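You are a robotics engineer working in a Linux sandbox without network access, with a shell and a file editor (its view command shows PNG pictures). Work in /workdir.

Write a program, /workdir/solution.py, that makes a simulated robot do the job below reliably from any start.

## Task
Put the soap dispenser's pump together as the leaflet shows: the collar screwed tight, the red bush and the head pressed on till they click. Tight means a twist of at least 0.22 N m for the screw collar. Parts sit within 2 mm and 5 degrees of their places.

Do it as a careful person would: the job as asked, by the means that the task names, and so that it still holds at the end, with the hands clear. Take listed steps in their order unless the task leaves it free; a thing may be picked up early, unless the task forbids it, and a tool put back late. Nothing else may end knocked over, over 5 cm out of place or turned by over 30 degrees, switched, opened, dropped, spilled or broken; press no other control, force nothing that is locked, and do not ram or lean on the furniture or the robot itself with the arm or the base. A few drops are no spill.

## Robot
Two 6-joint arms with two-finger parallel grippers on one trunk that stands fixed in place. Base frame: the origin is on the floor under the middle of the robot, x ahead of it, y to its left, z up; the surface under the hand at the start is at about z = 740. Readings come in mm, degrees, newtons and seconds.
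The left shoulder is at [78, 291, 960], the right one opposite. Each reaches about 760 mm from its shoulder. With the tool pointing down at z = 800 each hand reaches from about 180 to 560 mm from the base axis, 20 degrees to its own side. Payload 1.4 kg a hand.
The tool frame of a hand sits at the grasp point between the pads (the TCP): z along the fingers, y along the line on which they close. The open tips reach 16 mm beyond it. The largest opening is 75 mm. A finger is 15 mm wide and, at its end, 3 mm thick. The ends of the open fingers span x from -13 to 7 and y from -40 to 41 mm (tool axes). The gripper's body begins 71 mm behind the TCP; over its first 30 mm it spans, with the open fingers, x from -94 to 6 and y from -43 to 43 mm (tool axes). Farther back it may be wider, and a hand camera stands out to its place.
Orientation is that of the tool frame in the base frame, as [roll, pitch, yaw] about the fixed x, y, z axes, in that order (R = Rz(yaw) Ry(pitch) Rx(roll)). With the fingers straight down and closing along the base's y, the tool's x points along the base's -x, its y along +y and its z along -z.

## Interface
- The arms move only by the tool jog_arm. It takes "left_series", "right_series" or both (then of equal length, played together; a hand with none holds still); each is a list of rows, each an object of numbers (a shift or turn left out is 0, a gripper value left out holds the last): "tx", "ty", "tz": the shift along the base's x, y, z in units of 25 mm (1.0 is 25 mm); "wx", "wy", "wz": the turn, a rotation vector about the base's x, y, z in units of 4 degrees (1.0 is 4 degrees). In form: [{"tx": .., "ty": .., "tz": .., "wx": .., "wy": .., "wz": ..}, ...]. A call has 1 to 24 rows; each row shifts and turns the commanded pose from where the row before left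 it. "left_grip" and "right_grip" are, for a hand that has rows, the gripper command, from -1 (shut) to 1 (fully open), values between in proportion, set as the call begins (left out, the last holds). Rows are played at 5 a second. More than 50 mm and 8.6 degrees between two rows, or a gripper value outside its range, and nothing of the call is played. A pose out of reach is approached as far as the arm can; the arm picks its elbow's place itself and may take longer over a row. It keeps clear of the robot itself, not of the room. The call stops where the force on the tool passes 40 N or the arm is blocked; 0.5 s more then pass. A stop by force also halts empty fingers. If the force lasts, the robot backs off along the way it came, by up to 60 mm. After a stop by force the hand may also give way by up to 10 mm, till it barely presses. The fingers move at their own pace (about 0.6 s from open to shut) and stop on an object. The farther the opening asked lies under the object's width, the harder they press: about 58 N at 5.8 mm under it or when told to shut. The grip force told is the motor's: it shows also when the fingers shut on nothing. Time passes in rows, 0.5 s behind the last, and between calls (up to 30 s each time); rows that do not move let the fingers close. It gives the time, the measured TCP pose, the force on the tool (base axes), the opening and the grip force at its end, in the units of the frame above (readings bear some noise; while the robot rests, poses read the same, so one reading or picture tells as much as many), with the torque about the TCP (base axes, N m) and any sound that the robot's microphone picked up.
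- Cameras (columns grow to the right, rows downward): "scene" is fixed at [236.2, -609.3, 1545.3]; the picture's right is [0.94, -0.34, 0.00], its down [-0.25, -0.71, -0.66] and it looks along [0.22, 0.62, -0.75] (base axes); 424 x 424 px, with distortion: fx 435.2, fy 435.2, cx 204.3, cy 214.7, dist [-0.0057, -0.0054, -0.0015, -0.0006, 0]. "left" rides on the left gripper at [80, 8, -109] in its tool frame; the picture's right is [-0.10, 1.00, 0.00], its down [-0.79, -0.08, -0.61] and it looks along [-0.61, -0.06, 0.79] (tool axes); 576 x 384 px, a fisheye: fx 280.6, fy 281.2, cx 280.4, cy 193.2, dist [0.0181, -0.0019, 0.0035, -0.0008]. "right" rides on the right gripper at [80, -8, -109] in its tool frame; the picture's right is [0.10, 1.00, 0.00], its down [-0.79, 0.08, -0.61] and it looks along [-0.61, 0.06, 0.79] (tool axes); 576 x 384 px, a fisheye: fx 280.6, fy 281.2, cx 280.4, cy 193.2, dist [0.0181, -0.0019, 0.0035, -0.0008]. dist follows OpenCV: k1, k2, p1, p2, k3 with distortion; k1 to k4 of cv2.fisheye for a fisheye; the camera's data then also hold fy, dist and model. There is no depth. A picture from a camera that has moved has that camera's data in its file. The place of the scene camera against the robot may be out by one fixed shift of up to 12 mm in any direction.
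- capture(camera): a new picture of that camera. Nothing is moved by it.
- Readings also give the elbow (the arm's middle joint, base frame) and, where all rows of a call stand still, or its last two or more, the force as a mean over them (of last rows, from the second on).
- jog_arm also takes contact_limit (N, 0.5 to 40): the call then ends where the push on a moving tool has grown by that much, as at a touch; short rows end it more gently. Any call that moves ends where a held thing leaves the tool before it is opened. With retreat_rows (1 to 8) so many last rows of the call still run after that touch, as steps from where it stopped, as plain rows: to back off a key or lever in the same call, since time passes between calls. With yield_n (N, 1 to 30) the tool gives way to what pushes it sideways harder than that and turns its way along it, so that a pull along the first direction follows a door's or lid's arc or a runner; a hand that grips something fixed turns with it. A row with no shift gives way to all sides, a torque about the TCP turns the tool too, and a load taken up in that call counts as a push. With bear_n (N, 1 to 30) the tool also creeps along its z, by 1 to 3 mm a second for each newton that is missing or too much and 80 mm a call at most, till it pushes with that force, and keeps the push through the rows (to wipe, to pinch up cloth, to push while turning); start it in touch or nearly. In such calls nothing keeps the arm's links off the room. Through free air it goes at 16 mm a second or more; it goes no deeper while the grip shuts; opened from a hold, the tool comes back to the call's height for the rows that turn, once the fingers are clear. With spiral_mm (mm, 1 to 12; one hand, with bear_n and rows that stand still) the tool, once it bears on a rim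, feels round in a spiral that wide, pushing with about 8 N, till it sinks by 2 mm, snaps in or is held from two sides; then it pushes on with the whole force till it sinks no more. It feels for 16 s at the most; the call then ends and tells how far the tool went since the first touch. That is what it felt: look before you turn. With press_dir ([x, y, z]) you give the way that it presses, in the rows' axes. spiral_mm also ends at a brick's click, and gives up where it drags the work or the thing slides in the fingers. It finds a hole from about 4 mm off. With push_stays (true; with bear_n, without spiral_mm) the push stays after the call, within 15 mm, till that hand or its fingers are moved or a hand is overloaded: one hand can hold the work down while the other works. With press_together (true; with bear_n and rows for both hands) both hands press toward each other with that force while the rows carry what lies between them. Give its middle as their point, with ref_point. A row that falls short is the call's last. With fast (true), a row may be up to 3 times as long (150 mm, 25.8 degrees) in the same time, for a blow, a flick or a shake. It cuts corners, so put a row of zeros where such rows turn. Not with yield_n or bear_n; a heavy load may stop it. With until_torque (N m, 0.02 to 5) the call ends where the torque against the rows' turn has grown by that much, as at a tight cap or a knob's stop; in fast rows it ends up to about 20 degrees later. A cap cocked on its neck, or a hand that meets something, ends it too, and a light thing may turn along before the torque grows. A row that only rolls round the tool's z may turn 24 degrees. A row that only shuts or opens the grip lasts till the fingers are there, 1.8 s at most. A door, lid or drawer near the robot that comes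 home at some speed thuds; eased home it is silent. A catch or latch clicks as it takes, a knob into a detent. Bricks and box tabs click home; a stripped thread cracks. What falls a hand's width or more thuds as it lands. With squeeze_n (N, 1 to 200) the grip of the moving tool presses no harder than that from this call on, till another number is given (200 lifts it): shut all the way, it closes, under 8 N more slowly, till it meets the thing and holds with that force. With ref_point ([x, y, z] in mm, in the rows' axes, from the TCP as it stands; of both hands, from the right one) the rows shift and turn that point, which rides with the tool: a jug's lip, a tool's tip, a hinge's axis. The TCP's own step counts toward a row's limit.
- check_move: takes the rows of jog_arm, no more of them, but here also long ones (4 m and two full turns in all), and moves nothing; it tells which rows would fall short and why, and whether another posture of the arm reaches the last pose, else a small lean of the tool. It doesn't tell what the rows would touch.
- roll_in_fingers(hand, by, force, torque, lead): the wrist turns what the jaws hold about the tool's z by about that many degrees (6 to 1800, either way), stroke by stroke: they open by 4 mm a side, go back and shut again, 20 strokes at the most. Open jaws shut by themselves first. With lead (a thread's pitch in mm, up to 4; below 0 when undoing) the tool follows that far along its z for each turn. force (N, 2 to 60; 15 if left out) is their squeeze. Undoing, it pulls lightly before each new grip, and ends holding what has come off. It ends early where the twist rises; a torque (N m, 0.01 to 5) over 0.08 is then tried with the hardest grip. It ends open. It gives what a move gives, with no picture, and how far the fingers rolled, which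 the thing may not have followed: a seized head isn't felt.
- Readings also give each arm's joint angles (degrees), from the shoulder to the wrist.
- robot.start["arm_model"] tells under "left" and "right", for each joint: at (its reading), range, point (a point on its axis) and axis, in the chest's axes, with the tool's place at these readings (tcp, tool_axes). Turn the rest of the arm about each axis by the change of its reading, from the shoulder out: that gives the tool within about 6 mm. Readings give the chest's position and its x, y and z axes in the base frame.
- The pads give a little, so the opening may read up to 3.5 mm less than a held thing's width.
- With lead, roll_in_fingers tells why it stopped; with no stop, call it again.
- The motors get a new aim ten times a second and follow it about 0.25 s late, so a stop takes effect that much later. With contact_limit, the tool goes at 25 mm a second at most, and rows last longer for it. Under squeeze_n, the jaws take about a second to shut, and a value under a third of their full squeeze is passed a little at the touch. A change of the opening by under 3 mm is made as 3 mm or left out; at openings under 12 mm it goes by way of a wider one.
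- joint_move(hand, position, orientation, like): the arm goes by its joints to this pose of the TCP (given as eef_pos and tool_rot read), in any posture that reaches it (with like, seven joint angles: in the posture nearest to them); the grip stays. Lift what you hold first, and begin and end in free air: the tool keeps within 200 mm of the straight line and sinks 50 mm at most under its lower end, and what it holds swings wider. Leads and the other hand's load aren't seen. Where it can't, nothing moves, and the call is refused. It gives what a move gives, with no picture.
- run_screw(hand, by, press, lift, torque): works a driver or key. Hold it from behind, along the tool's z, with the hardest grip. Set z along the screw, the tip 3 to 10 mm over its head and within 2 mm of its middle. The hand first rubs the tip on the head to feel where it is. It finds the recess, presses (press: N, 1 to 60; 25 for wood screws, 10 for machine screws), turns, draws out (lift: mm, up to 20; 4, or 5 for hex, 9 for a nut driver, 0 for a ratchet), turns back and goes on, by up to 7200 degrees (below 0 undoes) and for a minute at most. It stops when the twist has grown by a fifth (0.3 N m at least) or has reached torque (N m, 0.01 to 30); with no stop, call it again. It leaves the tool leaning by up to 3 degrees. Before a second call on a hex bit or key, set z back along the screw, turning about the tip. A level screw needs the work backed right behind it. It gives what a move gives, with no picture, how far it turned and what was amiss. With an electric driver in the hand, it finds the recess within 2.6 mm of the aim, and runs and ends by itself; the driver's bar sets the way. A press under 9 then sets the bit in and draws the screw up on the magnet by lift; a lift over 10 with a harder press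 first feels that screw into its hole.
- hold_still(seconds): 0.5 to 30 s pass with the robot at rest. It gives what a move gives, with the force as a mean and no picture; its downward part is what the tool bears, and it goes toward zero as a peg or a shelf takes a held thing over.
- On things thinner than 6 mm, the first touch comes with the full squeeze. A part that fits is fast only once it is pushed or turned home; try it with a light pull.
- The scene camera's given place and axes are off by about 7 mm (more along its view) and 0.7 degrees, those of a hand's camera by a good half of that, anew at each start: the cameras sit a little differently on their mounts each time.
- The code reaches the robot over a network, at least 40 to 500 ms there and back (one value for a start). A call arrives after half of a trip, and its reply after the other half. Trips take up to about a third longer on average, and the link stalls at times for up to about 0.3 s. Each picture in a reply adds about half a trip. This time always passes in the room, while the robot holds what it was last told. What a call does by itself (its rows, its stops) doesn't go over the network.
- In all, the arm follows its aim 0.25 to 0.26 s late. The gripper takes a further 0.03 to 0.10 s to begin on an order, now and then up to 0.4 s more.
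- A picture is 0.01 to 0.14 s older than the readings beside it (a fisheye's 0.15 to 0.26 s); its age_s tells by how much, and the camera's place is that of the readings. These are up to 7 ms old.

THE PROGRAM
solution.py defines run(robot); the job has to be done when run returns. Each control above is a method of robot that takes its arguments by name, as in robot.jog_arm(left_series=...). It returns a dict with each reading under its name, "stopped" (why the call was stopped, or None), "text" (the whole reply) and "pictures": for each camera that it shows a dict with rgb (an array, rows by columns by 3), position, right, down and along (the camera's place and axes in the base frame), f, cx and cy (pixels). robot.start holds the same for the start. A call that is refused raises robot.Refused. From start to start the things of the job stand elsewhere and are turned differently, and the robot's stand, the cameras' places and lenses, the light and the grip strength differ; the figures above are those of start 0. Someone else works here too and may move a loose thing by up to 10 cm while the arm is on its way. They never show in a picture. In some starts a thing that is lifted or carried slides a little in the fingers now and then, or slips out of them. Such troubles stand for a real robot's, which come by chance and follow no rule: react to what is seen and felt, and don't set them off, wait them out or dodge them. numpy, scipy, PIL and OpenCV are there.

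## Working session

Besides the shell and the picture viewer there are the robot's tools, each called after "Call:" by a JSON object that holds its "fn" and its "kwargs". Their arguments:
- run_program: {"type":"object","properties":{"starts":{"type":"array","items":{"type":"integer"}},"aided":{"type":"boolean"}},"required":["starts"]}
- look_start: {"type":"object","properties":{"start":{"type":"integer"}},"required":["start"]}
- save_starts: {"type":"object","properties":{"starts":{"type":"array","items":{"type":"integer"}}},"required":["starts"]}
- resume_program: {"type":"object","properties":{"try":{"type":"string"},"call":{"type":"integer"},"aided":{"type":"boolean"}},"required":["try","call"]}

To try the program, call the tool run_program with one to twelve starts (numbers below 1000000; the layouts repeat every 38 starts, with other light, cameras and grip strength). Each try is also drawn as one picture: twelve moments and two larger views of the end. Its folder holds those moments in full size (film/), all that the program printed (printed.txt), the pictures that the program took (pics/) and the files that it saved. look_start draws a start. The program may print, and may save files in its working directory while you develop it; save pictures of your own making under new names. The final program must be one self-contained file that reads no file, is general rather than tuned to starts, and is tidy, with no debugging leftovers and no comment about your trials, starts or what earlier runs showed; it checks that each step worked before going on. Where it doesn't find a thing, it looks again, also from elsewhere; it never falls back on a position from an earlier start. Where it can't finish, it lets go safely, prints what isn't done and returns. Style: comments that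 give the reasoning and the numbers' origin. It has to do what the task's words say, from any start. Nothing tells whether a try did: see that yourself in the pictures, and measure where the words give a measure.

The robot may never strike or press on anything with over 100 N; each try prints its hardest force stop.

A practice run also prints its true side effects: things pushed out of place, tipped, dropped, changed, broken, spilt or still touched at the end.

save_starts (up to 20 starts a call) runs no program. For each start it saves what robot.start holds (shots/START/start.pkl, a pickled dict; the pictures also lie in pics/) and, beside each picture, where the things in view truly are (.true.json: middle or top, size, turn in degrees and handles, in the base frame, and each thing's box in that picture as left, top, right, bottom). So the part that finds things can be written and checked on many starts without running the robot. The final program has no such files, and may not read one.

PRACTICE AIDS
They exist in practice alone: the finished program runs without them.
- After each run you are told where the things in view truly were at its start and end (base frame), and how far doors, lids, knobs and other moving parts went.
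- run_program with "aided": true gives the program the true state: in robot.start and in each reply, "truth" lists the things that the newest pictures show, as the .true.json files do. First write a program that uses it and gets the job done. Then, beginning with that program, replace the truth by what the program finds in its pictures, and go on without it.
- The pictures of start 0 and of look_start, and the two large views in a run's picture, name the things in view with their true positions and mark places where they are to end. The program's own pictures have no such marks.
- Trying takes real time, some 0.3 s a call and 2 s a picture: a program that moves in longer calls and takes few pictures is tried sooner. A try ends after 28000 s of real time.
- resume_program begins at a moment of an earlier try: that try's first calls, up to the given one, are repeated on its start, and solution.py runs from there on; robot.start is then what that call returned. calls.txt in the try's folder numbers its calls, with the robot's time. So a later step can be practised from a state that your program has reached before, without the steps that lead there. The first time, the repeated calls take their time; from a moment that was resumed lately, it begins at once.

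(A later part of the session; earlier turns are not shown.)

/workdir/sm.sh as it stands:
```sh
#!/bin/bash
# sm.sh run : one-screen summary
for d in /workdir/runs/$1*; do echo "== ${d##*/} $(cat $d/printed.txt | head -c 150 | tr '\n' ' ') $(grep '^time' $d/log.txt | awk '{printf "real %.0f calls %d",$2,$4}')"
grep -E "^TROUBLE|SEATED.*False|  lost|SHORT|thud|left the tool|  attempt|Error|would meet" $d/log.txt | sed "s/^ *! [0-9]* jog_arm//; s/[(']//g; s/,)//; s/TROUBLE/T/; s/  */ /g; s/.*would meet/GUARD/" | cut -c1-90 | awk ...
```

Call:
{"fn": "run_program", "kwargs": {"starts": [236,237,254,255,256,257,258,259], "aided": true}}

```text
start 236: the program ran to its end; ended at 1149 s after 722 calls; force stops 0; side effects: none; picture: runs/061_start236/film.png
truly, at the start (base frame, mm): soap dispenser middle [549.0, 10.0, 811.0], turned 177.0 degrees; seal ring middle [552.0, -155.0, 745.0], turned -140.0 degrees; pump barrel middle [445.0, 340.0, 780.0], turned 176.0 degrees; dip tube middle [455.0, -298.0, 789.0], turned -90.0 degrees; valve ball middle [382.0, 198.0, 746.0], turned 35.0 degrees; pump spring middle [390.0, -325.0, 758.0], turned 102.0 degrees; pump piston middle [455.0, -234.0, 785.0], turned -90.0 degrees; guide bush middle [431.0, 37.0, 747.0], turned 168.0 degrees; screw collar middle [368.0, 25.0, 751.0], turned -78.0 degrees; pump head middle [545.0, 217.0, 753.0], turned -34.0 degrees; drying board middle [474.0, 196.0, 771.0], turned -92.0 degrees; drying board middle [455.0, -170.0, 777.0], turned -90.0 degrees
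truly, at the end (base frame, mm): soap dispenser middle [351.0, -74.0, 811.0], turned 159.0 degrees; pump barrel middle [351.0, -74.0, 858.0], turned 113.0 degrees; pump piston middle [350.0, -74.0, 903.0], turned -71.0 degrees; guide bush middle [351.0, -74.0, 900.0], turned 141.0 degrees; screw collar middle [351.0, -74.0, 880.0], turned -78.0 degrees; pump head middle [337.0, -72.0, 937.0], turned -96.0 degrees; drying board middle [474.0, 196.0, 771.0], turned -92.0 degrees; drying board middle [454.0, -170.0, 777.0], turned -90.0 degrees
The pump is put together.

start 237: the program ran to its end; ended at 1060 s after 555 calls; force stops 0; side effects: none; picture: runs/061_start237/film.png
truly, at the start (base frame, mm): soap dispenser middle [371.0, -128.0, 811.0], turned 92.0 degrees; seal ring middle [536.0, -44.0, 745.0], turned 139.0 degrees; pump barrel middle [413.0, -13.0, 780.0], turned 157.0 degrees; dip tube middle [468.0, -374.0, 789.0], turned -90.0 degrees; valve ball middle [519.0, 100.0, 758.0], turned 129.0 degrees; pump spring middle [587.0, -259.0, 758.0], turned -125.0 degrees; pump piston middle [468.0, -310.0, 785.0], turned -90.0 degrees; guide bush middle [529.0, 147.0, 759.0], turned -34.0 degrees; screw collar middle [586.0, -115.0, 751.0], turned -46.0 degrees; pump head middle [579.0, 327.0, 753.0], turned 8.0 degrees; drying board middle [468.0, -246.0, 777.0], turned -90.0 degrees; drying board middle [476.0, 217.0, 771.0], turned -81.0 degrees
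truly, at the end (base frame, mm): soap dispenser middle [334.0, 11.0, 811.0], turned 108.0 degrees; pump barrel middle [334.0, 11.0, 858.0], turned 146.0 degrees; pump piston middle [334.0, 11.0, 903.0], turned -53.0 degrees; guide bush middle [334.0, 11.0, 900.0], turned -66.0 degrees; screw collar middle [334.0, 11.0, 880.0], turned -20.0 degrees; pump head middle [321.0, 12.0, 938.0], turned -95.0 degrees; drying board middle [468.0, -246.0, 777.0], turned -90.0 degrees; drying board middle [476.0, 217.0, 771.0], turned -81.0 degrees
The pump is put together.

start 254: the program ran to its end; ended at 1109 s after 622 calls; force stops 0; side effects: none; picture: runs/061_start254/film.png
truly, at the start (base frame, mm): soap dispenser middle [287.0, 138.0, 811.0], turned 97.0 degrees; seal ring middle [562.0, 66.0, 745.0], turned -58.0 degrees; pump barrel middle [437.0, 479.0, 780.0], turned -2.0 degrees; dip tube middle [448.0, -265.0, 789.0], turned -90.0 degrees; valve ball middle [423.0, 205.0, 758.0], turned -18.0 degrees; pump spring middle [376.0, -19.0, 758.0], turned 80.0 degrees; pump piston middle [447.0, -201.0, 785.0], turned -90.0 degrees; guide bush middle [537.0, -7.0, 747.0], turned -30.0 degrees; screw collar middle [392.0, -250.0, 759.0], turned -169.0 degrees; pump head middle [419.0, 156.0, 765.0], turned 110.0 degrees; drying board middle [384.0, 227.0, 771.0], turned -90.0 degrees; drying board middle [447.0, -137.0, 777.0], turned -90.0 degrees
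truly, at the end (base frame, mm): soap dispenser middle [316.0, 44.0, 811.0], turned 23.0 degrees; pump barrel middle [316.0, 44.0, 858.0], turned -93.0 degrees; pump piston middle [315.0, 44.0, 903.0], turned -64.0 degrees; guide bush middle [316.0, 44.0, 900.0], turned -19.0 degrees; screw collar middle [316.0, 44.0, 880.0], turned 141.0 degrees; pump head middle [328.0, 43.0, 937.0], turned 84.0 degrees; drying board middle [384.0, 227.0, 771.0], turned -90.0 degrees; drying board middle [447.0, -137.0, 777.0], turned -90.0 degrees
The pump is put together.

start 255: the program ran to its end; ended at 1096 s after 608 calls; force stops 0; side effects: none; picture: runs/061_start255/film.png
truly, at the start (base frame, mm): soap dispenser middle [392.0, 78.0, 811.0], turned -65.0 degrees; seal ring middle [307.0, -163.0, 745.0], turned 156.0 degrees; pump barrel middle [574.0, 339.0, 780.0], turned 145.0 degrees; dip tube middle [545.0, -355.0, 789.0], turned -95.0 degrees; valve ball middle [423.0, 184.0, 746.0], turned 54.0 degrees; pump spring middle [468.0, -397.0, 758.0], turned 37.0 degrees; pump piston middle [552.0, -291.0, 785.0], turned -95.0 degrees; guide bush middle [526.0, 200.0, 759.0], turned 101.0 degrees; screw collar middle [503.0, -20.0, 751.0], turned 113.0 degrees; pump head middle [604.0, 58.0, 753.0], turned -27.0 degrees; drying board middle [501.0, 212.0, 771.0], turned -93.0 degrees; drying board middle [558.0, -227.0, 777.0], turned -95.0 degrees
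truly, at the end (base frame, mm): soap dispenser middle [356.0, -1.0, 811.0], turned -88.0 degrees; pump barrel middle [356.0, -1.0, 858.0], turned 88.0 degrees; pump piston middle [356.0, 0.0, 903.0], turned -59.0 degrees; guide bush middle [356.0, -1.0, 900.0], turned 57.0 degrees; screw collar middle [356.0, -1.0, 880.0], turned 110.0 degrees; pump head middle [359.0, -13.0, 937.0], turned 15.0 degrees; drying board middle [501.0, 212.0, 771.0], turned -93.0 degrees; drying board middle [557.0, -227.0, 777.0], turned -96.0 degrees
The pump is put together.

start 256: the program ran to its end; ended at 1171 s after 658 calls; force stops 0; side effects: none; picture: runs/061_start256/film.png
truly, at the start (base frame, mm): soap dispenser middle [463.0, -124.0, 811.0], turned 94.0 degrees; seal ring middle [398.0, -286.0, 757.0], turned -158.0 degrees; pump barrel middle [391.0, -139.0, 780.0], turned -94.0 degrees; dip tube middle [384.0, -467.0, 789.0], turned -85.0 degrees; valve ball middle [502.0, 246.0, 746.0], turned -104.0 degrees; pump spring middle [344.0, -463.0, 770.0], turned 9.0 degrees; pump piston middle [377.0, -403.0, 785.0], turned -85.0 degrees; guide bush middle [317.0, 39.0, 759.0], turned -107.0 degrees; screw collar middle [290.0, -189.0, 751.0], turned -99.0 degrees; pump head middle [553.0, -144.0, 753.0], turned -161.0 degrees; drying board middle [371.0, -340.0, 777.0], turned -85.0 degrees; drying board middle [346.0, -15.0, 771.0], turned -98.0 degrees
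truly, at the end (base frame, mm): soap dispenser middle [458.0, 0.0, 811.0], turned 115.0 degrees; pump barrel middle [458.0, -1.0, 858.0], turned -83.0 degrees; pump piston middle [457.0, -1.0, 903.0], turned -34.0 degrees; guide bush middle [458.0, -1.0, 900.0], turned -112.0 degrees; screw collar middle [458.0, 0.0, 880.0], turned -100.0 degrees; pump head middle [444.0, -1.0, 937.0], turned -87.0 degrees; drying board middle [371.0, -339.0, 777.0], turned -85.0 degrees; drying board middle [346.0, -15.0, 771.0], turned -98.0 degrees
The pump is put together.

start 257: the program ran to its end; ended at 862 s after 550 calls; force stops 0; side effects: none; picture: runs/061_start257/film.png
truly, at the start (base frame, mm): soap dispenser middle [327.0, 64.0, 811.0], turned -51.0 degrees; seal ring middle [518.0, -277.0, 752.0], turned -158.0 degrees; pump barrel middle [423.0, 390.0, 792.0], turned -75.0 degrees; dip tube middle [467.0, -318.0, 789.0], turned -88.0 degrees; pump spring middle [526.0, 25.0, 758.0], turned 84.0 degrees; pump piston middle [465.0, -254.0, 785.0], turned -88.0 degrees; guide bush middle [495.0, 101.0, 747.0], turned 144.0 degrees; screw collar middle [535.0, -189.0, 751.0], turned -45.0 degrees; pump head middle [345.0, 296.0, 753.0], turned -65.0 degrees; drying board middle [413.0, 280.0, 771.0], turned -111.0 degrees; drying board middle [463.0, -190.0, 777.0], turned -88.0 degrees
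truly, at the end (base frame, mm): soap dispenser middle [349.0, 2.0, 811.0], turned -60.0 degrees; pump barrel middle [349.0, 2.0, 858.0], turned -153.0 degrees; pump piston middle [350.0, 2.0, 903.0], turned -63.0 degrees; guide bush middle [349.0, 2.0, 900.0], turned 112.0 degrees; screw collar middle [349.0, 2.0, 880.0], turned -27.0 degrees; pump head middle [338.0, 8.0, 937.0], turned -115.0 degrees; drying board middle [413.0, 280.0, 771.0], turned -111.0 degrees; drying board middle [462.0, -189.0, 777.0], turned -88.0 degrees
The pump is put together.

start 258: the program ran to its end; ended at 1958 s after 1235 calls; force stops 0; side effects: pump bottle on the floor; picture: runs/061_start258/film.png
truly, at the start (base frame, mm): soap dispenser middle [333.0, -193.0, 811.0], turned 91.0 degrees; seal ring middle [552.0, -360.0, 745.0], turned 118.0 degrees; pump barrel middle [554.0, 3.0, 780.0], turned -111.0 degrees; dip tube middle [437.0, -403.0, 789.0], turned -91.0 degrees; valve ball middle [381.0, 235.0, 746.0], turned -77.0 degrees; pump spring middle [400.0, -95.0, 758.0], turned 167.0 degrees; pump piston middle [438.0, -339.0, 785.0], turned -91.0 degrees; guide bush middle [501.0, -73.0, 747.0], turned 134.0 degrees; screw collar middle [540.0, -148.0, 751.0], turned 144.0 degrees; pump head middle [261.0, 74.0, 753.0], turned 109.0 degrees; drying board middle [315.0, 70.0, 771.0], turned -82.0 degrees; drying board middle [438.0, -275.0, 777.0], turned -91.0 degrees
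truly, at the end (base frame, mm): seal ring middle [552.0, -360.0, 745.0], turned 118.0 degrees; pump barrel middle [554.0, 3.0, 780.0], turned -111.0 degrees; dip tube middle [437.0, -404.0, 789.0], turned -90.0 degrees; valve ball middle [381.0, 235.0, 746.0], turned -77.0 degrees; pump spring middle [400.0, -95.0, 758.0], turned 167.0 degrees; pump piston middle [438.0, -340.0, 785.0], turned -91.0 degrees; guide bush middle [501.0, -73.0, 747.0], turned 134.0 degrees; screw collar middle [540.0, -148.0, 751.0], turned 144.0 degrees; pump head middle [261.0, 74.0, 753.0], turned 109.0 degrees; drying board middle [438.0, -276.0, 777.0], turned -91.0 degrees; drying board middle [315.0, 70.0, 771.0], turned -82.0 degrees
Gave up, as the bottle is not to be found.  Not done: stand the bottle in reach; put the ring in; put the barrel in; put the tube in; put the ball in; put the spring in; put the piston in; put the bush in; put the collar in; screw the collar tight; put the head in.

start 259: the program ran to its end; ended at 1033 s after 552 calls; force stops 0; side effects: none; picture: runs/061_start259/film.png
truly, at the start (base frame, mm): soap dispenser middle [467.0, 150.0, 811.0], turned -49.0 degrees; seal ring middle [567.0, 115.0, 745.0], turned -167.0 degrees; pump barrel middle [499.0, 268.0, 792.0], turned 118.0 degrees; dip tube middle [570.0, -223.0, 789.0], turned -89.0 degrees; valve ball middle [593.0, 182.0, 746.0], turned 15.0 degrees; pump spring middle [536.0, -176.0, 770.0], turned -97.0 degrees; pump piston middle [570.0, -159.0, 785.0], turned -89.0 degrees; guide bush middle [444.0, 496.0, 747.0], turned 175.0 degrees; screw collar middle [417.0, -205.0, 751.0], turned 42.0 degrees; pump head middle [406.0, 258.0, 753.0], turned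 -48.0 degrees; drying board middle [473.0, 341.0, 771.0], turned -80.0 degrees
truly, at the end (base frame, mm): soap dispenser middle [358.0, 3.0, 811.0], turned -80.0 degrees; pump barrel middle [357.0, 3.0, 858.0], turned 74.0 degrees; pump piston middle [357.0, 4.0, 903.0], turned -72.0 degrees; guide bush middle [357.0, 3.0, 900.0], turned 101.0 degrees; screw collar middle [358.0, 3.0, 880.0], turned 60.0 degrees; pump head middle [344.0, 5.0, 937.0], turned -95.0 degrees; drying board middle [473.0, 341.0, 771.0], turned -80.0 degrees; drying board middle [569.0, -95.0, 777.0], turned -90.0 degrees
The pump is put together.
```

```bash
cd /workdir; ./sm.sh 061 | cut -c1-220; ls runs/061_start258; tail -40 runs/061_start258/log.txt | cut -c1-200
```

```text
== 061_start236 The pump is put together.  real 1477 calls 722
   1x T bush the bush is not where it was
   1x T bush the bush has slid in the fingers
== 061_start237 The pump is put together.  real 1249 calls 555
== 061_start254 The pump is put together.  real 1383 calls 622
   1x T bush the bush is not to be seen in the hand
== 061_start255 The pump is put together.  real 1327 calls 608
== 061_start256 The pump is put together.  real 1461 calls 658
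   1x SHORT left [-10.62 80.88 43.22 82.53 67.15 -59.41] [-10.51 81.29 41.65 78.61 66.61 -59.28]
   3x T ) the left arm fell short of its aim
   1x T ) a straight move leaves the reach of the arm
   1x SHORT left [-10.6 81.04 42.91 82.73 67.19 -59.43] [-10.48 80.86 42.75 78.81 66.95 -59.19] 
   1x SHORT left [-10.59 81.02 42.94 82.72 67.19 -59.43] [-10.72 80.66 42.4 78.71 67.1 -59.82] [
== 061_start257 The pump is put together.  real 1239 calls 550
== 061_start258 Gave up, as the bottle is not to be found.  Not done: stand the bottle in reach; put the ring in; put the barrel in; put the tube in; put the ball in; real 1497 calls 1235
   1x  stopped in row 4 right hand): the held thing left the tool; the commanded pose is now the
   1x T ) stopped in row 4 right hand): the held thing left the tool
   1x  None | heard: thud
   1x  lost bottle 0.2
   9x T ) the bottle is not to be found
== 061_start259 The pump is put together.  real 1211 calls 552
calls.txt
ck_bottle.pkl
film
film.png
forces.txt
log.txt
ov
pics
printed.txt
solution.py
      fit long 79 share 0.99 surprise 0.8 [ 0.01 -0.31 -0.04 -0.02 -0.04  0.07]
      fit short 327 share 0.96 surprise 1.1 [-0.07 -0.46  0.04 -0.08  0.04  0.07]
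   look #550 left call 1211
      fit long 0 share 0.00 surprise inf [0. 0. 0. 0. 0. 0.]
      fit short 159 share 0.96 surprise 0.8 [-0.29 -0.21 -0.18 -0.07  0.02 -0.05]
   look #551 left call 1213
      fit long 181 share 0.93 surprise 2.4 [-1.71  2.13 -1.38  0.12  0.15 -0.02]
      fit short 331 share 0.96 surprise 1.7 [-0.27  0.55 -0.16  0.09  0.15 -0.05]
   look #552 left call 1215
      fit long 18 share 1.00 surprise 0.9 [-0.65  1.06 -0.4   0.03  0.03  0.07]
      fit short 0 share 0.00 surprise inf [0. 0. 0. 0. 0. 0.]
   look #553 left call 1217
      fit long 347 share 0.94 surprise 1.6 [-0.19  0.42 -0.63 -0.04  0.04 -0.11]
      fit short 70 share 0.98 surprise 0.6 [-0.13 -0.04 -0.01 -0.02  0.05  0.02]
   look #554 left call 1219
      fit long 349 share 0.96 surprise 1.5 [ 1.04 -0.63  0.8   0.03 -0.02 -0.02]
      fit short 511 share 0.96 surprise 1.2 [ 0.2  -0.27 -0.17  0.   -0.06 -0.05]
   look #555 right call 1222
      fit long 517 share 0.94 surprise 1.2 [ 0.02 -0.72 -0.27  0.03  0.01  0.04]
      fit short 167 share 0.97 surprise 0.6 [-0.11  0.16  0.16 -0.02  0.04 -0.03]
   look #556 right call 1224
      fit long 498 share 0.93 surprise 0.9 [-0.41 -0.04  0.12  0.09  0.02  0.09]
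      fit short 0 share 0.00 surprise inf [0. 0. 0. 0. 0. 0.]
   look #557 right call 1226
      fit long 512 share 0.85 surprise 7.3 [-1.41  2.4  -1.35 -0.1   0.2   0.24]
      fit long* 512 share 0.85 surprise 7.9 [-1.88  3.34 -2.5  -0.77  0.46  0.25]
      fit long* 510 share 0.87 surprise 6.6 [-2.    3.46 -2.78 -1.4   0.59  0.27]
      fit short 254 share 0.90 surprise 1.2 [ 0.61  0.72 -0.41  0.04 -0.08  0.05]
   look #558 right call 1228
      fit long 358 share 0.88 surprise 1.2 [-0.28 -0.04 -0.14 -0.14  0.02  0.05]
      fit short 0 share 0.00 surprise inf [0. 0. 0. 0. 0. 0.]
   look #559 right call 1230
      fit long 143 share 0.99 surprise 1.5 [ 0.95  0.48  0.2   0.01 -0.02 -0.12]
      fit short 117 share 0.95 surprise 1.0 [-0.1   0.25  0.21  0.06 -0.02  0.06]
   look #560 right call 1232
      fit long 485 share 0.93 surprise 1.2 [-0.2   0.12  0.34  0.1  -0.03  0.06]
      fit short 481 share 0.91 surprise 1.5 [ 0.38 -0.06 -0.39 -0.05 -0.12 -0.03]
   search bottle 0.00 [0. 0. 0.] 0.0
TROUBLE () the bottle is not to be found
time 1497.0806262493134 calls 1235 cpu 376.998797138
```

```bash
cd /workdir; grep -n "left the tool" runs/061_start258/log.txt | head; grep -v "^      fit\|^   look" runs/061_start258/log.txt | head -70 | cut -c1-220
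```

```text
163:   ! 43 jog_arm stopped in row 4 (right hand): the held thing left the tool; the commanded pose is now the measured one | stopped in row 4 (right hand): the held thing left the tool; the commanded pose is now the measured one
164:TROUBLE () stopped in row 4 (right hand): the held thing left the tool
rough 0.7346368715083799
rough 0.8917162966973471
support long 0.6962081904578723
support long 0.7925971223722261
support short 0.7735429089012663
support short 0.9217244089446336
      try bottle [ 340.28 -192.72  740.  ] 0.53 0.0 -> 0.0 0.98 0.56
      try bottle [ 338.83 -192.    740.  ] 0.40 0.0 -> 0.0 0.98 0.56
   search bottle 0.98 [ 338.91 -193.67  740.27] 0.0
      try barrel [556.44   3.   740.  ] 0.42 0.0 -> 1.0 0.86 0.45
      try barrel [560.    -0.56 820.2 ] 0.38 180.0 -> 179.0 0.67 0.36
      try barrel [245.56 101.52 752.38] 0.32 87.0 -> 81.0 0.55 0.28
   search barrel 0.86 [559.23   1.25 739.76] 1.0
      try collar [ 545. -150.  740.] 0.61 0.0 -> 0.0 0.95 0.61
      try collar [ 546.71 -151.96  750.3 ] 0.51 30.0 -> 20.0 0.82 0.57
      try collar [ 548.87 -146.33  760.6 ] 0.44 90.0 -> 87.0 0.70 0.46
      try collar [ 527.42 -151.96  769.09] 0.44 120.0 -> 115.0 0.72 0.48
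      try collar [ 533.5  -151.96  769.78] 0.45 150.0 -> 128.0 0.69 0.47
      try collar [ 545.  -150.   762.5] 0.51 180.0 -> 180.0 0.66 0.51
   search collar 0.95 [ 545.31 -149.52  739.73] 0.0
      try head [252.9  67.9 740. ] 0.38 0.0 -> 1.0 0.87 0.42
      try head [247.62  77.59 743.9 ] 0.37 30.0 -> 28.0 0.86 0.41
      try head [258.4   53.18 746.75] 0.31 60.0 -> 26.0 0.84 0.42
      try head [247.4   84.67 766.02] 0.30 120.0 -> 127.0 0.68 0.33
      try head [249.68  60.26 769.17] 0.32 150.0 -> 154.0 0.70 0.35
   search head 0.87 [254.    68.96 740.25] 1.0
      try ring [ 556.78 -361.39  740.  ] 0.55 0.0 -> 1.0 0.90 0.57
      try ring [ 557.65 -361.39  746.05] 0.43 30.0 -> 1.0 0.91 0.56
      try ring [ 546.06 -361.39  759.15] 0.41 120.0 -> 107.0 0.67 0.40
      try ring [ 551.09 -361.39  756.77] 0.48 150.0 -> 134.0 0.71 0.48
      try ring [ 560.   -361.39  749.9 ] 0.51 180.0 -> 176.0 0.77 0.52
   search ring 0.90 [ 557.04 -361.67  740.05] 1.0
      try bush [505.49 -75.   740.  ] 0.58 0.0 -> 1.0 0.91 0.63
      try bush [511.02 -75.   743.65] 0.53 30.0 -> 3.0 0.91 0.61
      try bush [512.54 -69.4  746.32] 0.48 60.0 -> 72.0 0.86 0.53
      try bush [513.79 -71.22 750.6 ] 0.48 90.0 -> 93.0 0.83 0.49
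      try bush [498.45 -80.6  756.73] 0.49 120.0 -> 106.0 0.82 0.50
      try bush [501.72 -75.   758.37] 0.50 150.0 -> 140.0 0.81 0.52
      try bush [507.25 -73.25 755.1 ] 0.50 180.0 -> 179.0 0.81 0.54
   search bush 0.91 [506.46 -74.74 739.88] 1.0
      try ball [387.67 235.67 739.91] 0.42 0.0 -> 0.0 0.77 0.54
   search ball 0.77 [387.88 235.47 739.83] 0.0
      try tube [ 445.15 -405.34  752.  ] 0.29 0.0 -> 3.0 0.88 0.42
   search tube 0.88 [ 442.46 -403.51  752.27] 3.0
      try piston [ 442.64 -341.35  752.  ] 0.37 0.0 -> 1.0 0.76 0.42
      try piston [ 394.52 -225.    748.19] 0.31 87.0 -> 84.0 0.56 0.23
      try piston [ 392.18 -195.66  748.19] 0.28 87.0 -> 87.0 0.54 0.24
   search piston 0.76 [ 444.3  -341.14  752.26] 1.0
      try spring [406.33 -96.   740.  ] 0.38 0.0 -> 0.0 1.58 0.44
   search spring 1.58 [405.78 -95.35 740.1 ] 0.0
      ring    belief [ 557.08 -361.67  745.  ] tilt 0.0 sd [2.   2.   0.49] truth [552.0, -360.0, 745.0] 0 [740.0, 750.0]
      barrel  belief [558.85   1.16 779.99] tilt 0.0 sd [2.   2.   0.49] truth [554.0, 3.0, 780.0] 0 [740.0, 820.0]
      tube    belief [ 443.76 -404.45  787.23] tilt 2.6 sd [2.34 2.34 2.  ] truth [437.0, -403.0, 789.0] 0 [754.0, 824.0]
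      ball    belief [387.88 235.47 745.9 ] tilt 0.0 sd [2.   2.   0.49] truth [381.0, 235.0, 746.0] 0 [740.0, 752.0]
      spring  belief [405.81 -95.45 758.01] tilt 0.0 sd [2.   2.   0.49] truth [400.0, -95.0, 758.0] 0 [740.0, 776.0]
      piston  belief [ 444.34 -340.85  785.58] tilt 0.5 sd [2.31 2.31 0.54] truth [438.0, -339.0, 785.0] 0 [752.0, 819.0]
      bush    belief [506.48 -74.64 747.49] tilt 0.0 sd [2.   2.   0.49] truth [501.0, -73.0, 747.0] 0 [740.0, 755.0]
      collar  belief [ 545.32 -149.5   751.38] tilt 0.0 sd [2.   2.   0.49] truth [540.0, -148.0, 751.0] 0 [740.0, 763.0]
      head    belief [266.35  73.15 753.01] tilt 0.0 sd [2.   2.   0.49] truth [261.0, 74.0, 753.0] 0 [740.0, 765.0]
      bottle  belief [ 339.44 -193.63  811.02] tilt 0.0 sd [2.   2.   0.49] truth [333.0, -193.0, 811.0] 0 [740.0, 882.0]
      long    belief [ 443.28 -277.33  776.98] tilt 0.2 sd [4.87 5.91 0.1 ] truth [438.0, -275.0, 777.0] 0 [740.0, 814.0]
      short   belief [321.55  69.79 771.01] tilt 0.1 sd [4.24 5.39 0.1 ] truth [315.0, 70.0, 771.0] 0 [740.0, 802.0]
      leaflet belief [639.08  79.79 873.09] tilt 0.3 sd [ 5.  10.   0.1] truth [725.0, 72.0, 873.0] 0 [740.0, 1005.0]
CHECKPOINT bottle call 28 real 214 cpu 51
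      try bottle [ 339.44 -193.63  740.  ] 0.49 0.0 -> 0.0 0.93 0.48
   locate bottle 2 0.93
      bottle  belief [ 340.15 -193.58  811.05] tilt 0.0 sd [1.89 1.81 0.48] truth [333.0, -193.0, 811.0] 0 [740.0, 882.0]
station [430.  30.] 104.49441938996725 4.222705451726145
station [430.   0.] 108.1201173310682 4.968688073717644
grasp bottle right cost 1.7 opening 46 pitch 15
```

```bash
cd /workdir; cat src/m_job.py
```

```text
# ======================================================================================
# The job.
# ======================================================================================

def get_bearings(arms):
    """Finds the boards, the leaflet and the parts."""
    views = []
    for arm in arms:
        picture = arm.snap()
        arm.grey = table_grey(picture)
        views.append(arm.develop(picture))
        learn_mount(arm, views[-1])
    for aside in (0, 12, -12):
        views += survey(arms, aside)
        try:
            find_boards(arms, views)
        except Trouble:
            continue
        arms[0].belief.put('leaflet', find_leaflet(views), spread(5, 10, 0.1, 0.1, 0.1, 2))
        search(views)
        return True
    raise Trouble('the drying boards are not to be found')


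def gaps_at(belief, spots, names):
    """How far each spot on the table is from the nearest of the things."""
    points = np.insert(spots, 2, TABLE + 6, -1)
    return np.min([solid.distance(carry(inverse(belief.at(name)), points)) for name in names
                   if belief.frames.get(name) == 'room' for solid in SHAPES[name]] + [np.full(len(spots), 999)], 0)


def free_spot(arm):
    """A place in easy reach with room all round, well away from the bottle."""
    spots = square(np.arange(-400, 501, 10.0))
    spots = spots[(spots[:, 0] > 290) & (np.abs(spots[:, 1]) < 400)]
    cost = (norm(spots - (370, 0.7 * SHOULDERS[arm.side][1]))
            + 5 * np.maximum(70 - gaps_at(arm.belief, spots, SHAPES), 0)
            + 5 * np.maximum(120 - gaps_at(arm.belief, spots, ['bottle']), 0))
    return spots[cost.argmin()]


def station_costs(belief, spots, shunned):
    """The bottle is best stood midway between the arms, where both hands reach it from many sides,
    with room for them between it and the boards and parts; and twice that from the shunned parts."""
    boards, parts = gaps_at(belief, spots, BOARDS), gaps_at(belief, spots, SEATS)
    return (norm((spots - (355, 0)) * (1.3, 1)) + 3 * np.maximum(75 - parts, 0) + 2 * np.maximum(60 - boards, 0)
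            + 3 * np.maximum(150 - gaps_at(belief, spots, shunned), 0) + 1000 * (boards < 38) + 1000 * (parts < 40))


def choose_station(arms, shunned):
    """Where the pump is to be put together, or None if the bottle stands well enough as it is."""
    belief = arms[0].belief
    T = belief.at('bottle')
    spots = np.vstack([T[:2, 3], square(np.arange(-140, 141, 10.0)) + (440, 0)])
    stands = belief.frames['bottle'] == 'room' and T[2, 2] > 0.99 and T[2, 3] < TABLE + 4
    # The collar covers the neck that the bottle is carried by.
    if stands and belief.frames.get('collar') == 'bottle':
        return None
    cost = station_costs(belief, spots, shunned)
    # Leaving it where it is saves a move, and that is worth more once it holds parts.
    cost[0] = cost[0] - (150 if 'bottle' in belief.frames.values() else 50) if stands else np.inf
    best = np.inf, None
    for _ in range(12):
        k = cost.argmin()
        if cost[k] + 80 < best[0]:
            screwing = min(plan_screwing(arm, np.r_[spots[k], TABLE])[0] for arm in arms)
            log('station', spots[k], cost[k], screwing)
            best = min(best, (cost[k] + 20 * screwing, k), key=lambda option: option[0])
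            cost[norm(spots - spots[k]) < 25] = np.inf
    if best[0] > 1000:
        raise Trouble('no room on the table to work on the bottle')
    return spots[best[1]] if best[1] else None


def loaded(arms):
    return next((arm for arm in arms if arm.load), None)


def take(arms, name):
    """The arm that holds a thing fit to be put in.  It is picked up and passed on as need be."""
    belief = arms[0].belief
    for _ in range(6):
        arm = loaded(arms)
        if arm is None:
            if belief.frames.get(name) != 'bottle':
                locate(arms, name)
            arm = pick(arms, name)
        seen = sees_load(arm)
        if seen and held_well(arm):
            return arm
        if not (seen and hand_over(arm)):
            set_down(arm, free_spot(arm))
    raise Trouble('the %s is not to be held the right way' % name)


def place_bottle(arms, *shunned):
    """Returns whether the bottle stands where both hands can work on it; if not, moves it there."""
    belief, arm = arms[0].belief, loaded(arms)
    if not (arm and arm.load == 'bottle'):
        locate(arms, 'bottle')
    for name in SEATS:
        if belief.frames.get(name) == 'bottle':
            belief.loosen(name, spread(1, 1, 0.3, 1, 1, 1))
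    spot = choose_station(arms, shunned)
    if spot is not None:
        if arm and arm.load != 'bottle':
            set_down(arm, free_spot(arm))
        if not loaded(arms):
            pick(arms, 'bottle')
        set_down(take(arms, 'bottle'), spot)
    return spot is None


def clear_round(arms, name):
    """Moves one thing away that hems a part in.  Being tall, the bottle does so from farther off.
    The parts that stand in holders are left alone."""
    belief = arms[0].belief
    spot = carry(belief.at(name), middle_of(name))[None, :2]
    gaps = {other: gaps_at(belief, spot, [other])[0] - 50 * (other == 'bottle') for other in ('bottle', *SEATS)
            if other != name and not (other in HOLDERS and other in belief.values and belief.at(other)[2, 2] > 0.9)}
    for other in sorted((other for other in gaps if gaps[other] < 50), key=gaps.get):
        log('clear', name, other, gaps[other])
        if other != 'bottle':
            locate(arms, other)
            with contextlib.suppress(Hemmed):
                arm = pick(arms, other)
                set_down(arm, free_spot(arm))
                return locate(arms, other)
        elif choose_station(arms, [name]) is not None:
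            return persist(arms, place_bottle, name)


def put_in(arms, name):
    """One go at putting a part in, from wherever it is.  Returns whether it then sits in its place."""
    belief = arms[0].belief
    if belief.frames.get(name) in ('bottle', None) and seated(arms, name):
        return True
    if belief.frames.get(name) == 'bottle' and name in ('tube', 'spring', 'piston'):
        jiggle(arms)
        if seated(arms, name):
            return True
    for arm in arms:
        arm.clicked = False
    if name in PRESSED and belief.frames.get(name) == 'bottle' and belief.values[name][2, 3] < SEATS[name].free + 1.5:
        arm = take_hold(arms, name)
    else:
        arm = take(arms, name)
        insert(arm)
    if name in PRESSED:
        press(arm)
    release(arm, 'bottle', np.zeros((6, 6)), 60 if name in ('bush', 'collar') else 30)
    return seated([arm.other, arm], name)


def back_off(arm):
    """Takes a hand out of touch.  One with a load goes straight up; an empty one opens first."""
    belief = arm.belief
    arm.relax()
    if arm.load and arm.opening < 2.5:
        log('   lost', arm.load, arm.opening)
        belief.forget(arm.load)
        arm.load = None
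    if arm.load in PRESSED and arm.clicked:
        release(arm, 'bottle', np.zeros((6, 6)), 60)
    elif arm.load:
        foot = belief.at(arm.load)[:3, 3]
        tops = [carry(belief.at(name), 2 * middle_of(name)) for name in ('bottle', *SEATS)
                if belief.chain(name)[-1] == 'room']
        clear = max([top[2] for top in tops if norm((top - foot)[:2]) < 12] + [TABLE + rise_for(arm.load)]) + 12
        arm.line(shifted(arm.tool, max(clear - foot[2], 5) * EZ), 8)
    elif clearance(arm, arm.q[None])[0] < 12:
        arm.fingers(min(arm.opening + 15, OPEN))
        back = -arm.tool[:3, 2]
        goals = [shifted(arm.tool, 55 * way) for way in (back, EZ, unit(back + EZ), unit(back * (1, 1, 0.01)))]
        arm.line(max(goals, key=lambda goal: np.minimum(clearance(arm, arm.straight(goal)), 12).mean()), 8)


def attempt(step, *details):
    """Does a step that may fail without harm."""
    with contextlib.suppress(Trouble):
        step(*details)


def unload(arms):
    for arm in arms:
        if arm.load:
            attempt(set_down, arm, free_spot(arm))


def persist(arms, step, *details):
    """Does a step till it has worked.  After a trouble the hands back off; every third time a
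    load is put down, to be gripped anew, and a part that has gone from the bottle is put back."""
    belief, why = arms[0].belief, 'it does not end up in its place'
    for go in range(1, 11):
        try:
            if step(arms, *details):
                return
        except Trouble as trouble:
            log('TROUBLE', details, trouble)
            why = str(trouble)
            # The upper hand goes first, as the lower one may be steadying the bottle.
            for arm in sorted(arms, key=lambda arm: -arm.tool[2, 3]):
                attempt(back_off, arm)
            if isinstance(trouble, Hemmed) and go > 1 and belief.frames.get(trouble.name) == 'room':
                attempt(clear_round, arms, trouble.name)
                unload(arms)
            gone = trouble.name if isinstance(trouble, Gone) else None
            if gone == 'bottle':
                persist(arms, place_bottle)
            if go % 3 == 0:
                unload(arms)
                if gone in SEATS and not loaded(arms):
                    persist(arms, put_in, gone)
    raise Trouble(why)


def run(robot):
    belief = Belief(SHAPES)
    arms = [Arm(side, robot, belief) for side in SIDES]
    arms[0].other, arms[1].other = arms[1], arms[0]
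    steps = [('put the %s in' % name, put_in, name) for name in SEATS]
    steps.insert(-1, ('screw the collar tight', screw))
    steps[:0] = [('find the things', get_bearings), ('stand the bottle in reach', place_bottle)]
    try:
        while steps:
            persist(arms, *steps[0][1:])
            del steps[0]
        print('The pump is put together.')
    except Trouble as trouble:
        print('Gave up, as %s.  Not done: %s.' % (trouble, '; '.join(step[0] for step in steps)))
        unload(arms)
    for arm in arms:
        attempt(travel, arm, HOME[arm.side], 35, None if arm.load else OPEN)
```

View /workdir/runs/061_start258/film.png

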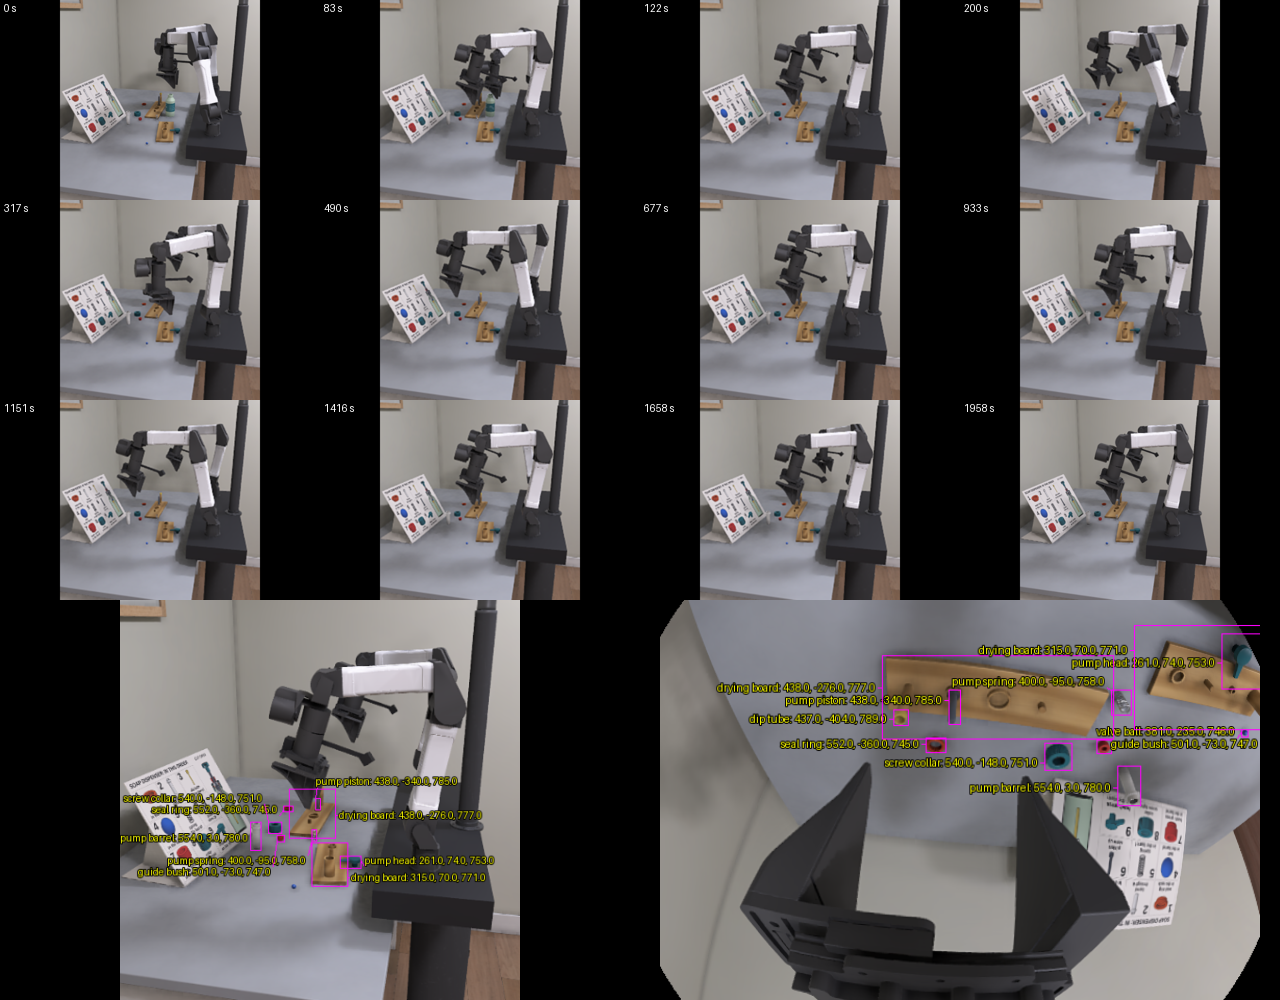

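```bash
cd /workdir; sed -n 135,175p runs/061_start258/log.txt | cut -c1-220; sed -n 36,48p runs/061_start258/calls.txt | cut -c1-300; sed -n 36,48p runs/061_start258/forces.txt | cut -c1-200
```

```text
      fit short 33 share 0.91 surprise 0.4 [ 0.09  0.05 -0.19 -0.01  0.01 -0.01]
   look #16 right call 32
      fit long 318 share 0.91 surprise 2.4 [ 0.11 -0.24  0.41  0.1  -0.26 -0.16]
      fit short 402 share 0.96 surprise 2.1 [ 0.17 -0.    0.87  0.08  0.    0.09]
      try bottle [ 339.44 -193.63  740.  ] 0.49 0.0 -> 0.0 0.93 0.48
   locate bottle 2 0.93
   look #16 right call 32
      fit bottle 473 share 0.97 surprise 0.8 [-1.82 -0.47  2.05 -0.16  0.57  0.35]
      bottle  belief [ 340.15 -193.58  811.05] tilt 0.0 sd [1.89 1.81 0.48] truth [333.0, -193.0, 811.0] 0 [740.0, 882.0]
station [430.  30.] 104.49441938996725 4.222705451726145
station [430.   0.] 108.1201173310682 4.968688073717644
grasp bottle right cost 1.7 opening 46 pitch 15
   look #17 right call 35
      fit bottle 458 share 1.01 surprise 0.9 [-2.11 -0.35  2.36 -0.12  0.48 -0.16]
      fit long 449 share 0.88 surprise 1.4 [ 0.6   0.36  0.34 -0.04  0.01 -0.07]
      fit short 453 share 0.93 surprise 1.4 [ 0.15  0.13  0.26 -0.07 -0.05  0.09]
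   look #18 right call 37
      fit bottle 461 share 0.97 surprise 1.7 [-2.27  0.16  2.04 -0.07  0.56 -0.05]
      fit long 421 share 0.93 surprise 0.6 [ 0.02 -0.15  0.09 -0.03  0.04 -0.01]
      fit short 466 share 0.94 surprise 1.6 [-0.13 -0.06  0.49 -0.07 -0.01  0.08]
   look #19 right call 39
      fit bottle 461 share 0.96 surprise 1.0 [-1.52 -1.07  1.56 -0.19  0.51 -0.49]
   at grip [0.09 0.01 0.23 0.18 0.01 0.22]
   shut 32.6 33.3
   look #20 right call 42
      fit bottle 457 share 0.97 surprise 0.6 [-1.59 -0.65  1.32 -0.2   0.53  1.55]
   in hand bottle lean 15 tips 127.0 opening 32.6 [ 36.35   0.18 138.77]
   landing 15 tilt 0 drop 0
   ! 43 jog_arm stopped in row 4 (right hand): the held thing left the tool; the commanded pose is now the measured one | stopped in row 4 (right hand): the held thing left the tool; the commanded pose is now the measure
TROUBLE () stopped in row 4 (right hand): the held thing left the tool
   ! 45 jog_arm None | heard: thud
   lost bottle 0.2
   look #21 left call 48
      fit long 220 share 0.96 surprise 1.5 [0.27 0.65 0.93 0.18 0.1  0.06]
      fit short 432 share 0.95 surprise 0.6 [ 0.06 -0.05 -0.17 -0.04 -0.06  0.01]
   look #22 left call 50
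      fit long 0 share 0.00 surprise inf [0. 0. 0. 0. 0. 0.]
      fit short 297 share 0.96 surprise 1.2 [ 0.55 -0.09 -0.27 -0.01 -0.07 -0.1 ]
   look #23 left call 52
      fit long 77 share 0.83 surprise 1.6 [-0.35  2.42  0.89  0.05 -0.07  0.17]
      fit short 323 share 0.95 surprise 1.5 [-0.54 -0.48  0.1  -0.06  0.11  0.11]
36 87.6 s jog_arm
37 87.7 s capture
38 89.4 s jog_arm
39 89.6 s capture
40 92.4 s jog_arm
41 94.3 s jog_arm
42 94.5 s capture
43 97.3 s jog_arm
44 98.6 s jog_arm
45 99.9 s jog_arm
46 102.4 s jog_arm
47 103.8 s jog_arm
48 103.9 s capture
right -23.076 18.474 77.658 77.685 -19.429 -72.508 -23.35 18.355 77.469 77.626 -19.176 -72.316 0.0 0.0 0.0 0.0 0.0 0.0 2.7 -1.6 2.3 -0.01 0.08 0.0
right 3.466 13.855 75.796 74.213 1.157 3.414 3.335 14.31 76.32 74.292 0.793 3.018 0.0 0.0 0.0 0.0 0.0 0.0 3.9 -0.2 1.8 0.0 0.08 0.06
right 25.468 26.287 62.425 76.648 -0.238 0.019 25.411 25.497 63.458 76.307 -0.154 0.158 0.0 0.0 0.0 0.0 0.0 0.0 -2.3 -2.7 -0.6 0.0 -0.02 0.0
right 34.801 12.925 80.368 84.081 1.316 19.836 34.774 13.215 80.49 83.713 1.129 19.573 0.0 0.0 0.0 0.0 0.0 0.0 4.6 2.1 2.4 -0.04 -0.03 0.07
right -9.3 -8.102 102.222 70.701 -2.658 -9.054 -9.296 -7.63 101.554 71.209 -2.381 -8.501 0.0 0.0 0.0 0.0 0.0 0.0 2.0 0.3 1.4 0.0 0.04 -0.04
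left 0.093 -6.338 95.927 78.886 -1.979 -8.127 0.224 -6.72 96.489 78.685 -1.882 -8.003 0.0 0.0 0.0 0.0 0.0 0.0 0.6 1.4 0.1 -0.03 -0.02 -0.06
left 27.773 -3.509 104.298 80.371 0.31 -11.0 27.691 -3.896 104.144 80.158 0.19 -10.606 0.0 0.0 0.0 0.0 0.0 0.0 2.4 0.5 1.4 0.04 0.04 -0.08
left 22.947 17.103 79.568 74.321 18.338 63.654 23.275 16.699 79.741 74.69 18.423 63.616 0.0 0.0 0.0 0.0 0.0 0.0 -1.9 -1.1 -1.2 0.0 0.06 0.03
left -3.478 13.943 75.663 75.088 -3.299 -11.486 -3.311 14.664 75.893 75.088 -3.127 -11.421 0.0 0.0 0.0 0.0 0.0 0.0 1.0 0.1 -0.9 -0.03 -0.05 -0.04
left -25.479 26.349 62.321 76.852 -1.914 -8.083 -25.339 26.124 62.114 76.913 -1.846 -8.43 0.0 0.0 0.0 0.0 0.0 0.0 -2.8 2.3 -1.3 0.02 -0.02 -0.01
left -33.989 12.499 80.895 84.135 -1.058 -27.351 -33.607 12.952 80.369 84.14 -1.184 -26.989 0.0 0.0 0.0 0.0 0.0 0.0 3.8 -1.4 2.3 0.01 -0.01 0.0
left 9.3 -8.102 102.222 70.701 2.658 9.054 8.793 -7.696 101.679 71.323 2.302 8.697 0.0 0.0 0.0 0.0 0.0 0.0 3.6 -1.4 1.7 0.05 0.01 0.02
right -0.093 -6.338 95.927 78.886 1.979 8.127 -0.246 -6.557 96.373 78.618 1.588 7.799 0.0 0.0 0.0 0.0 0.0 0.0 -1.4 -0.7 -1.9 0.02 -0.01 0.01
```

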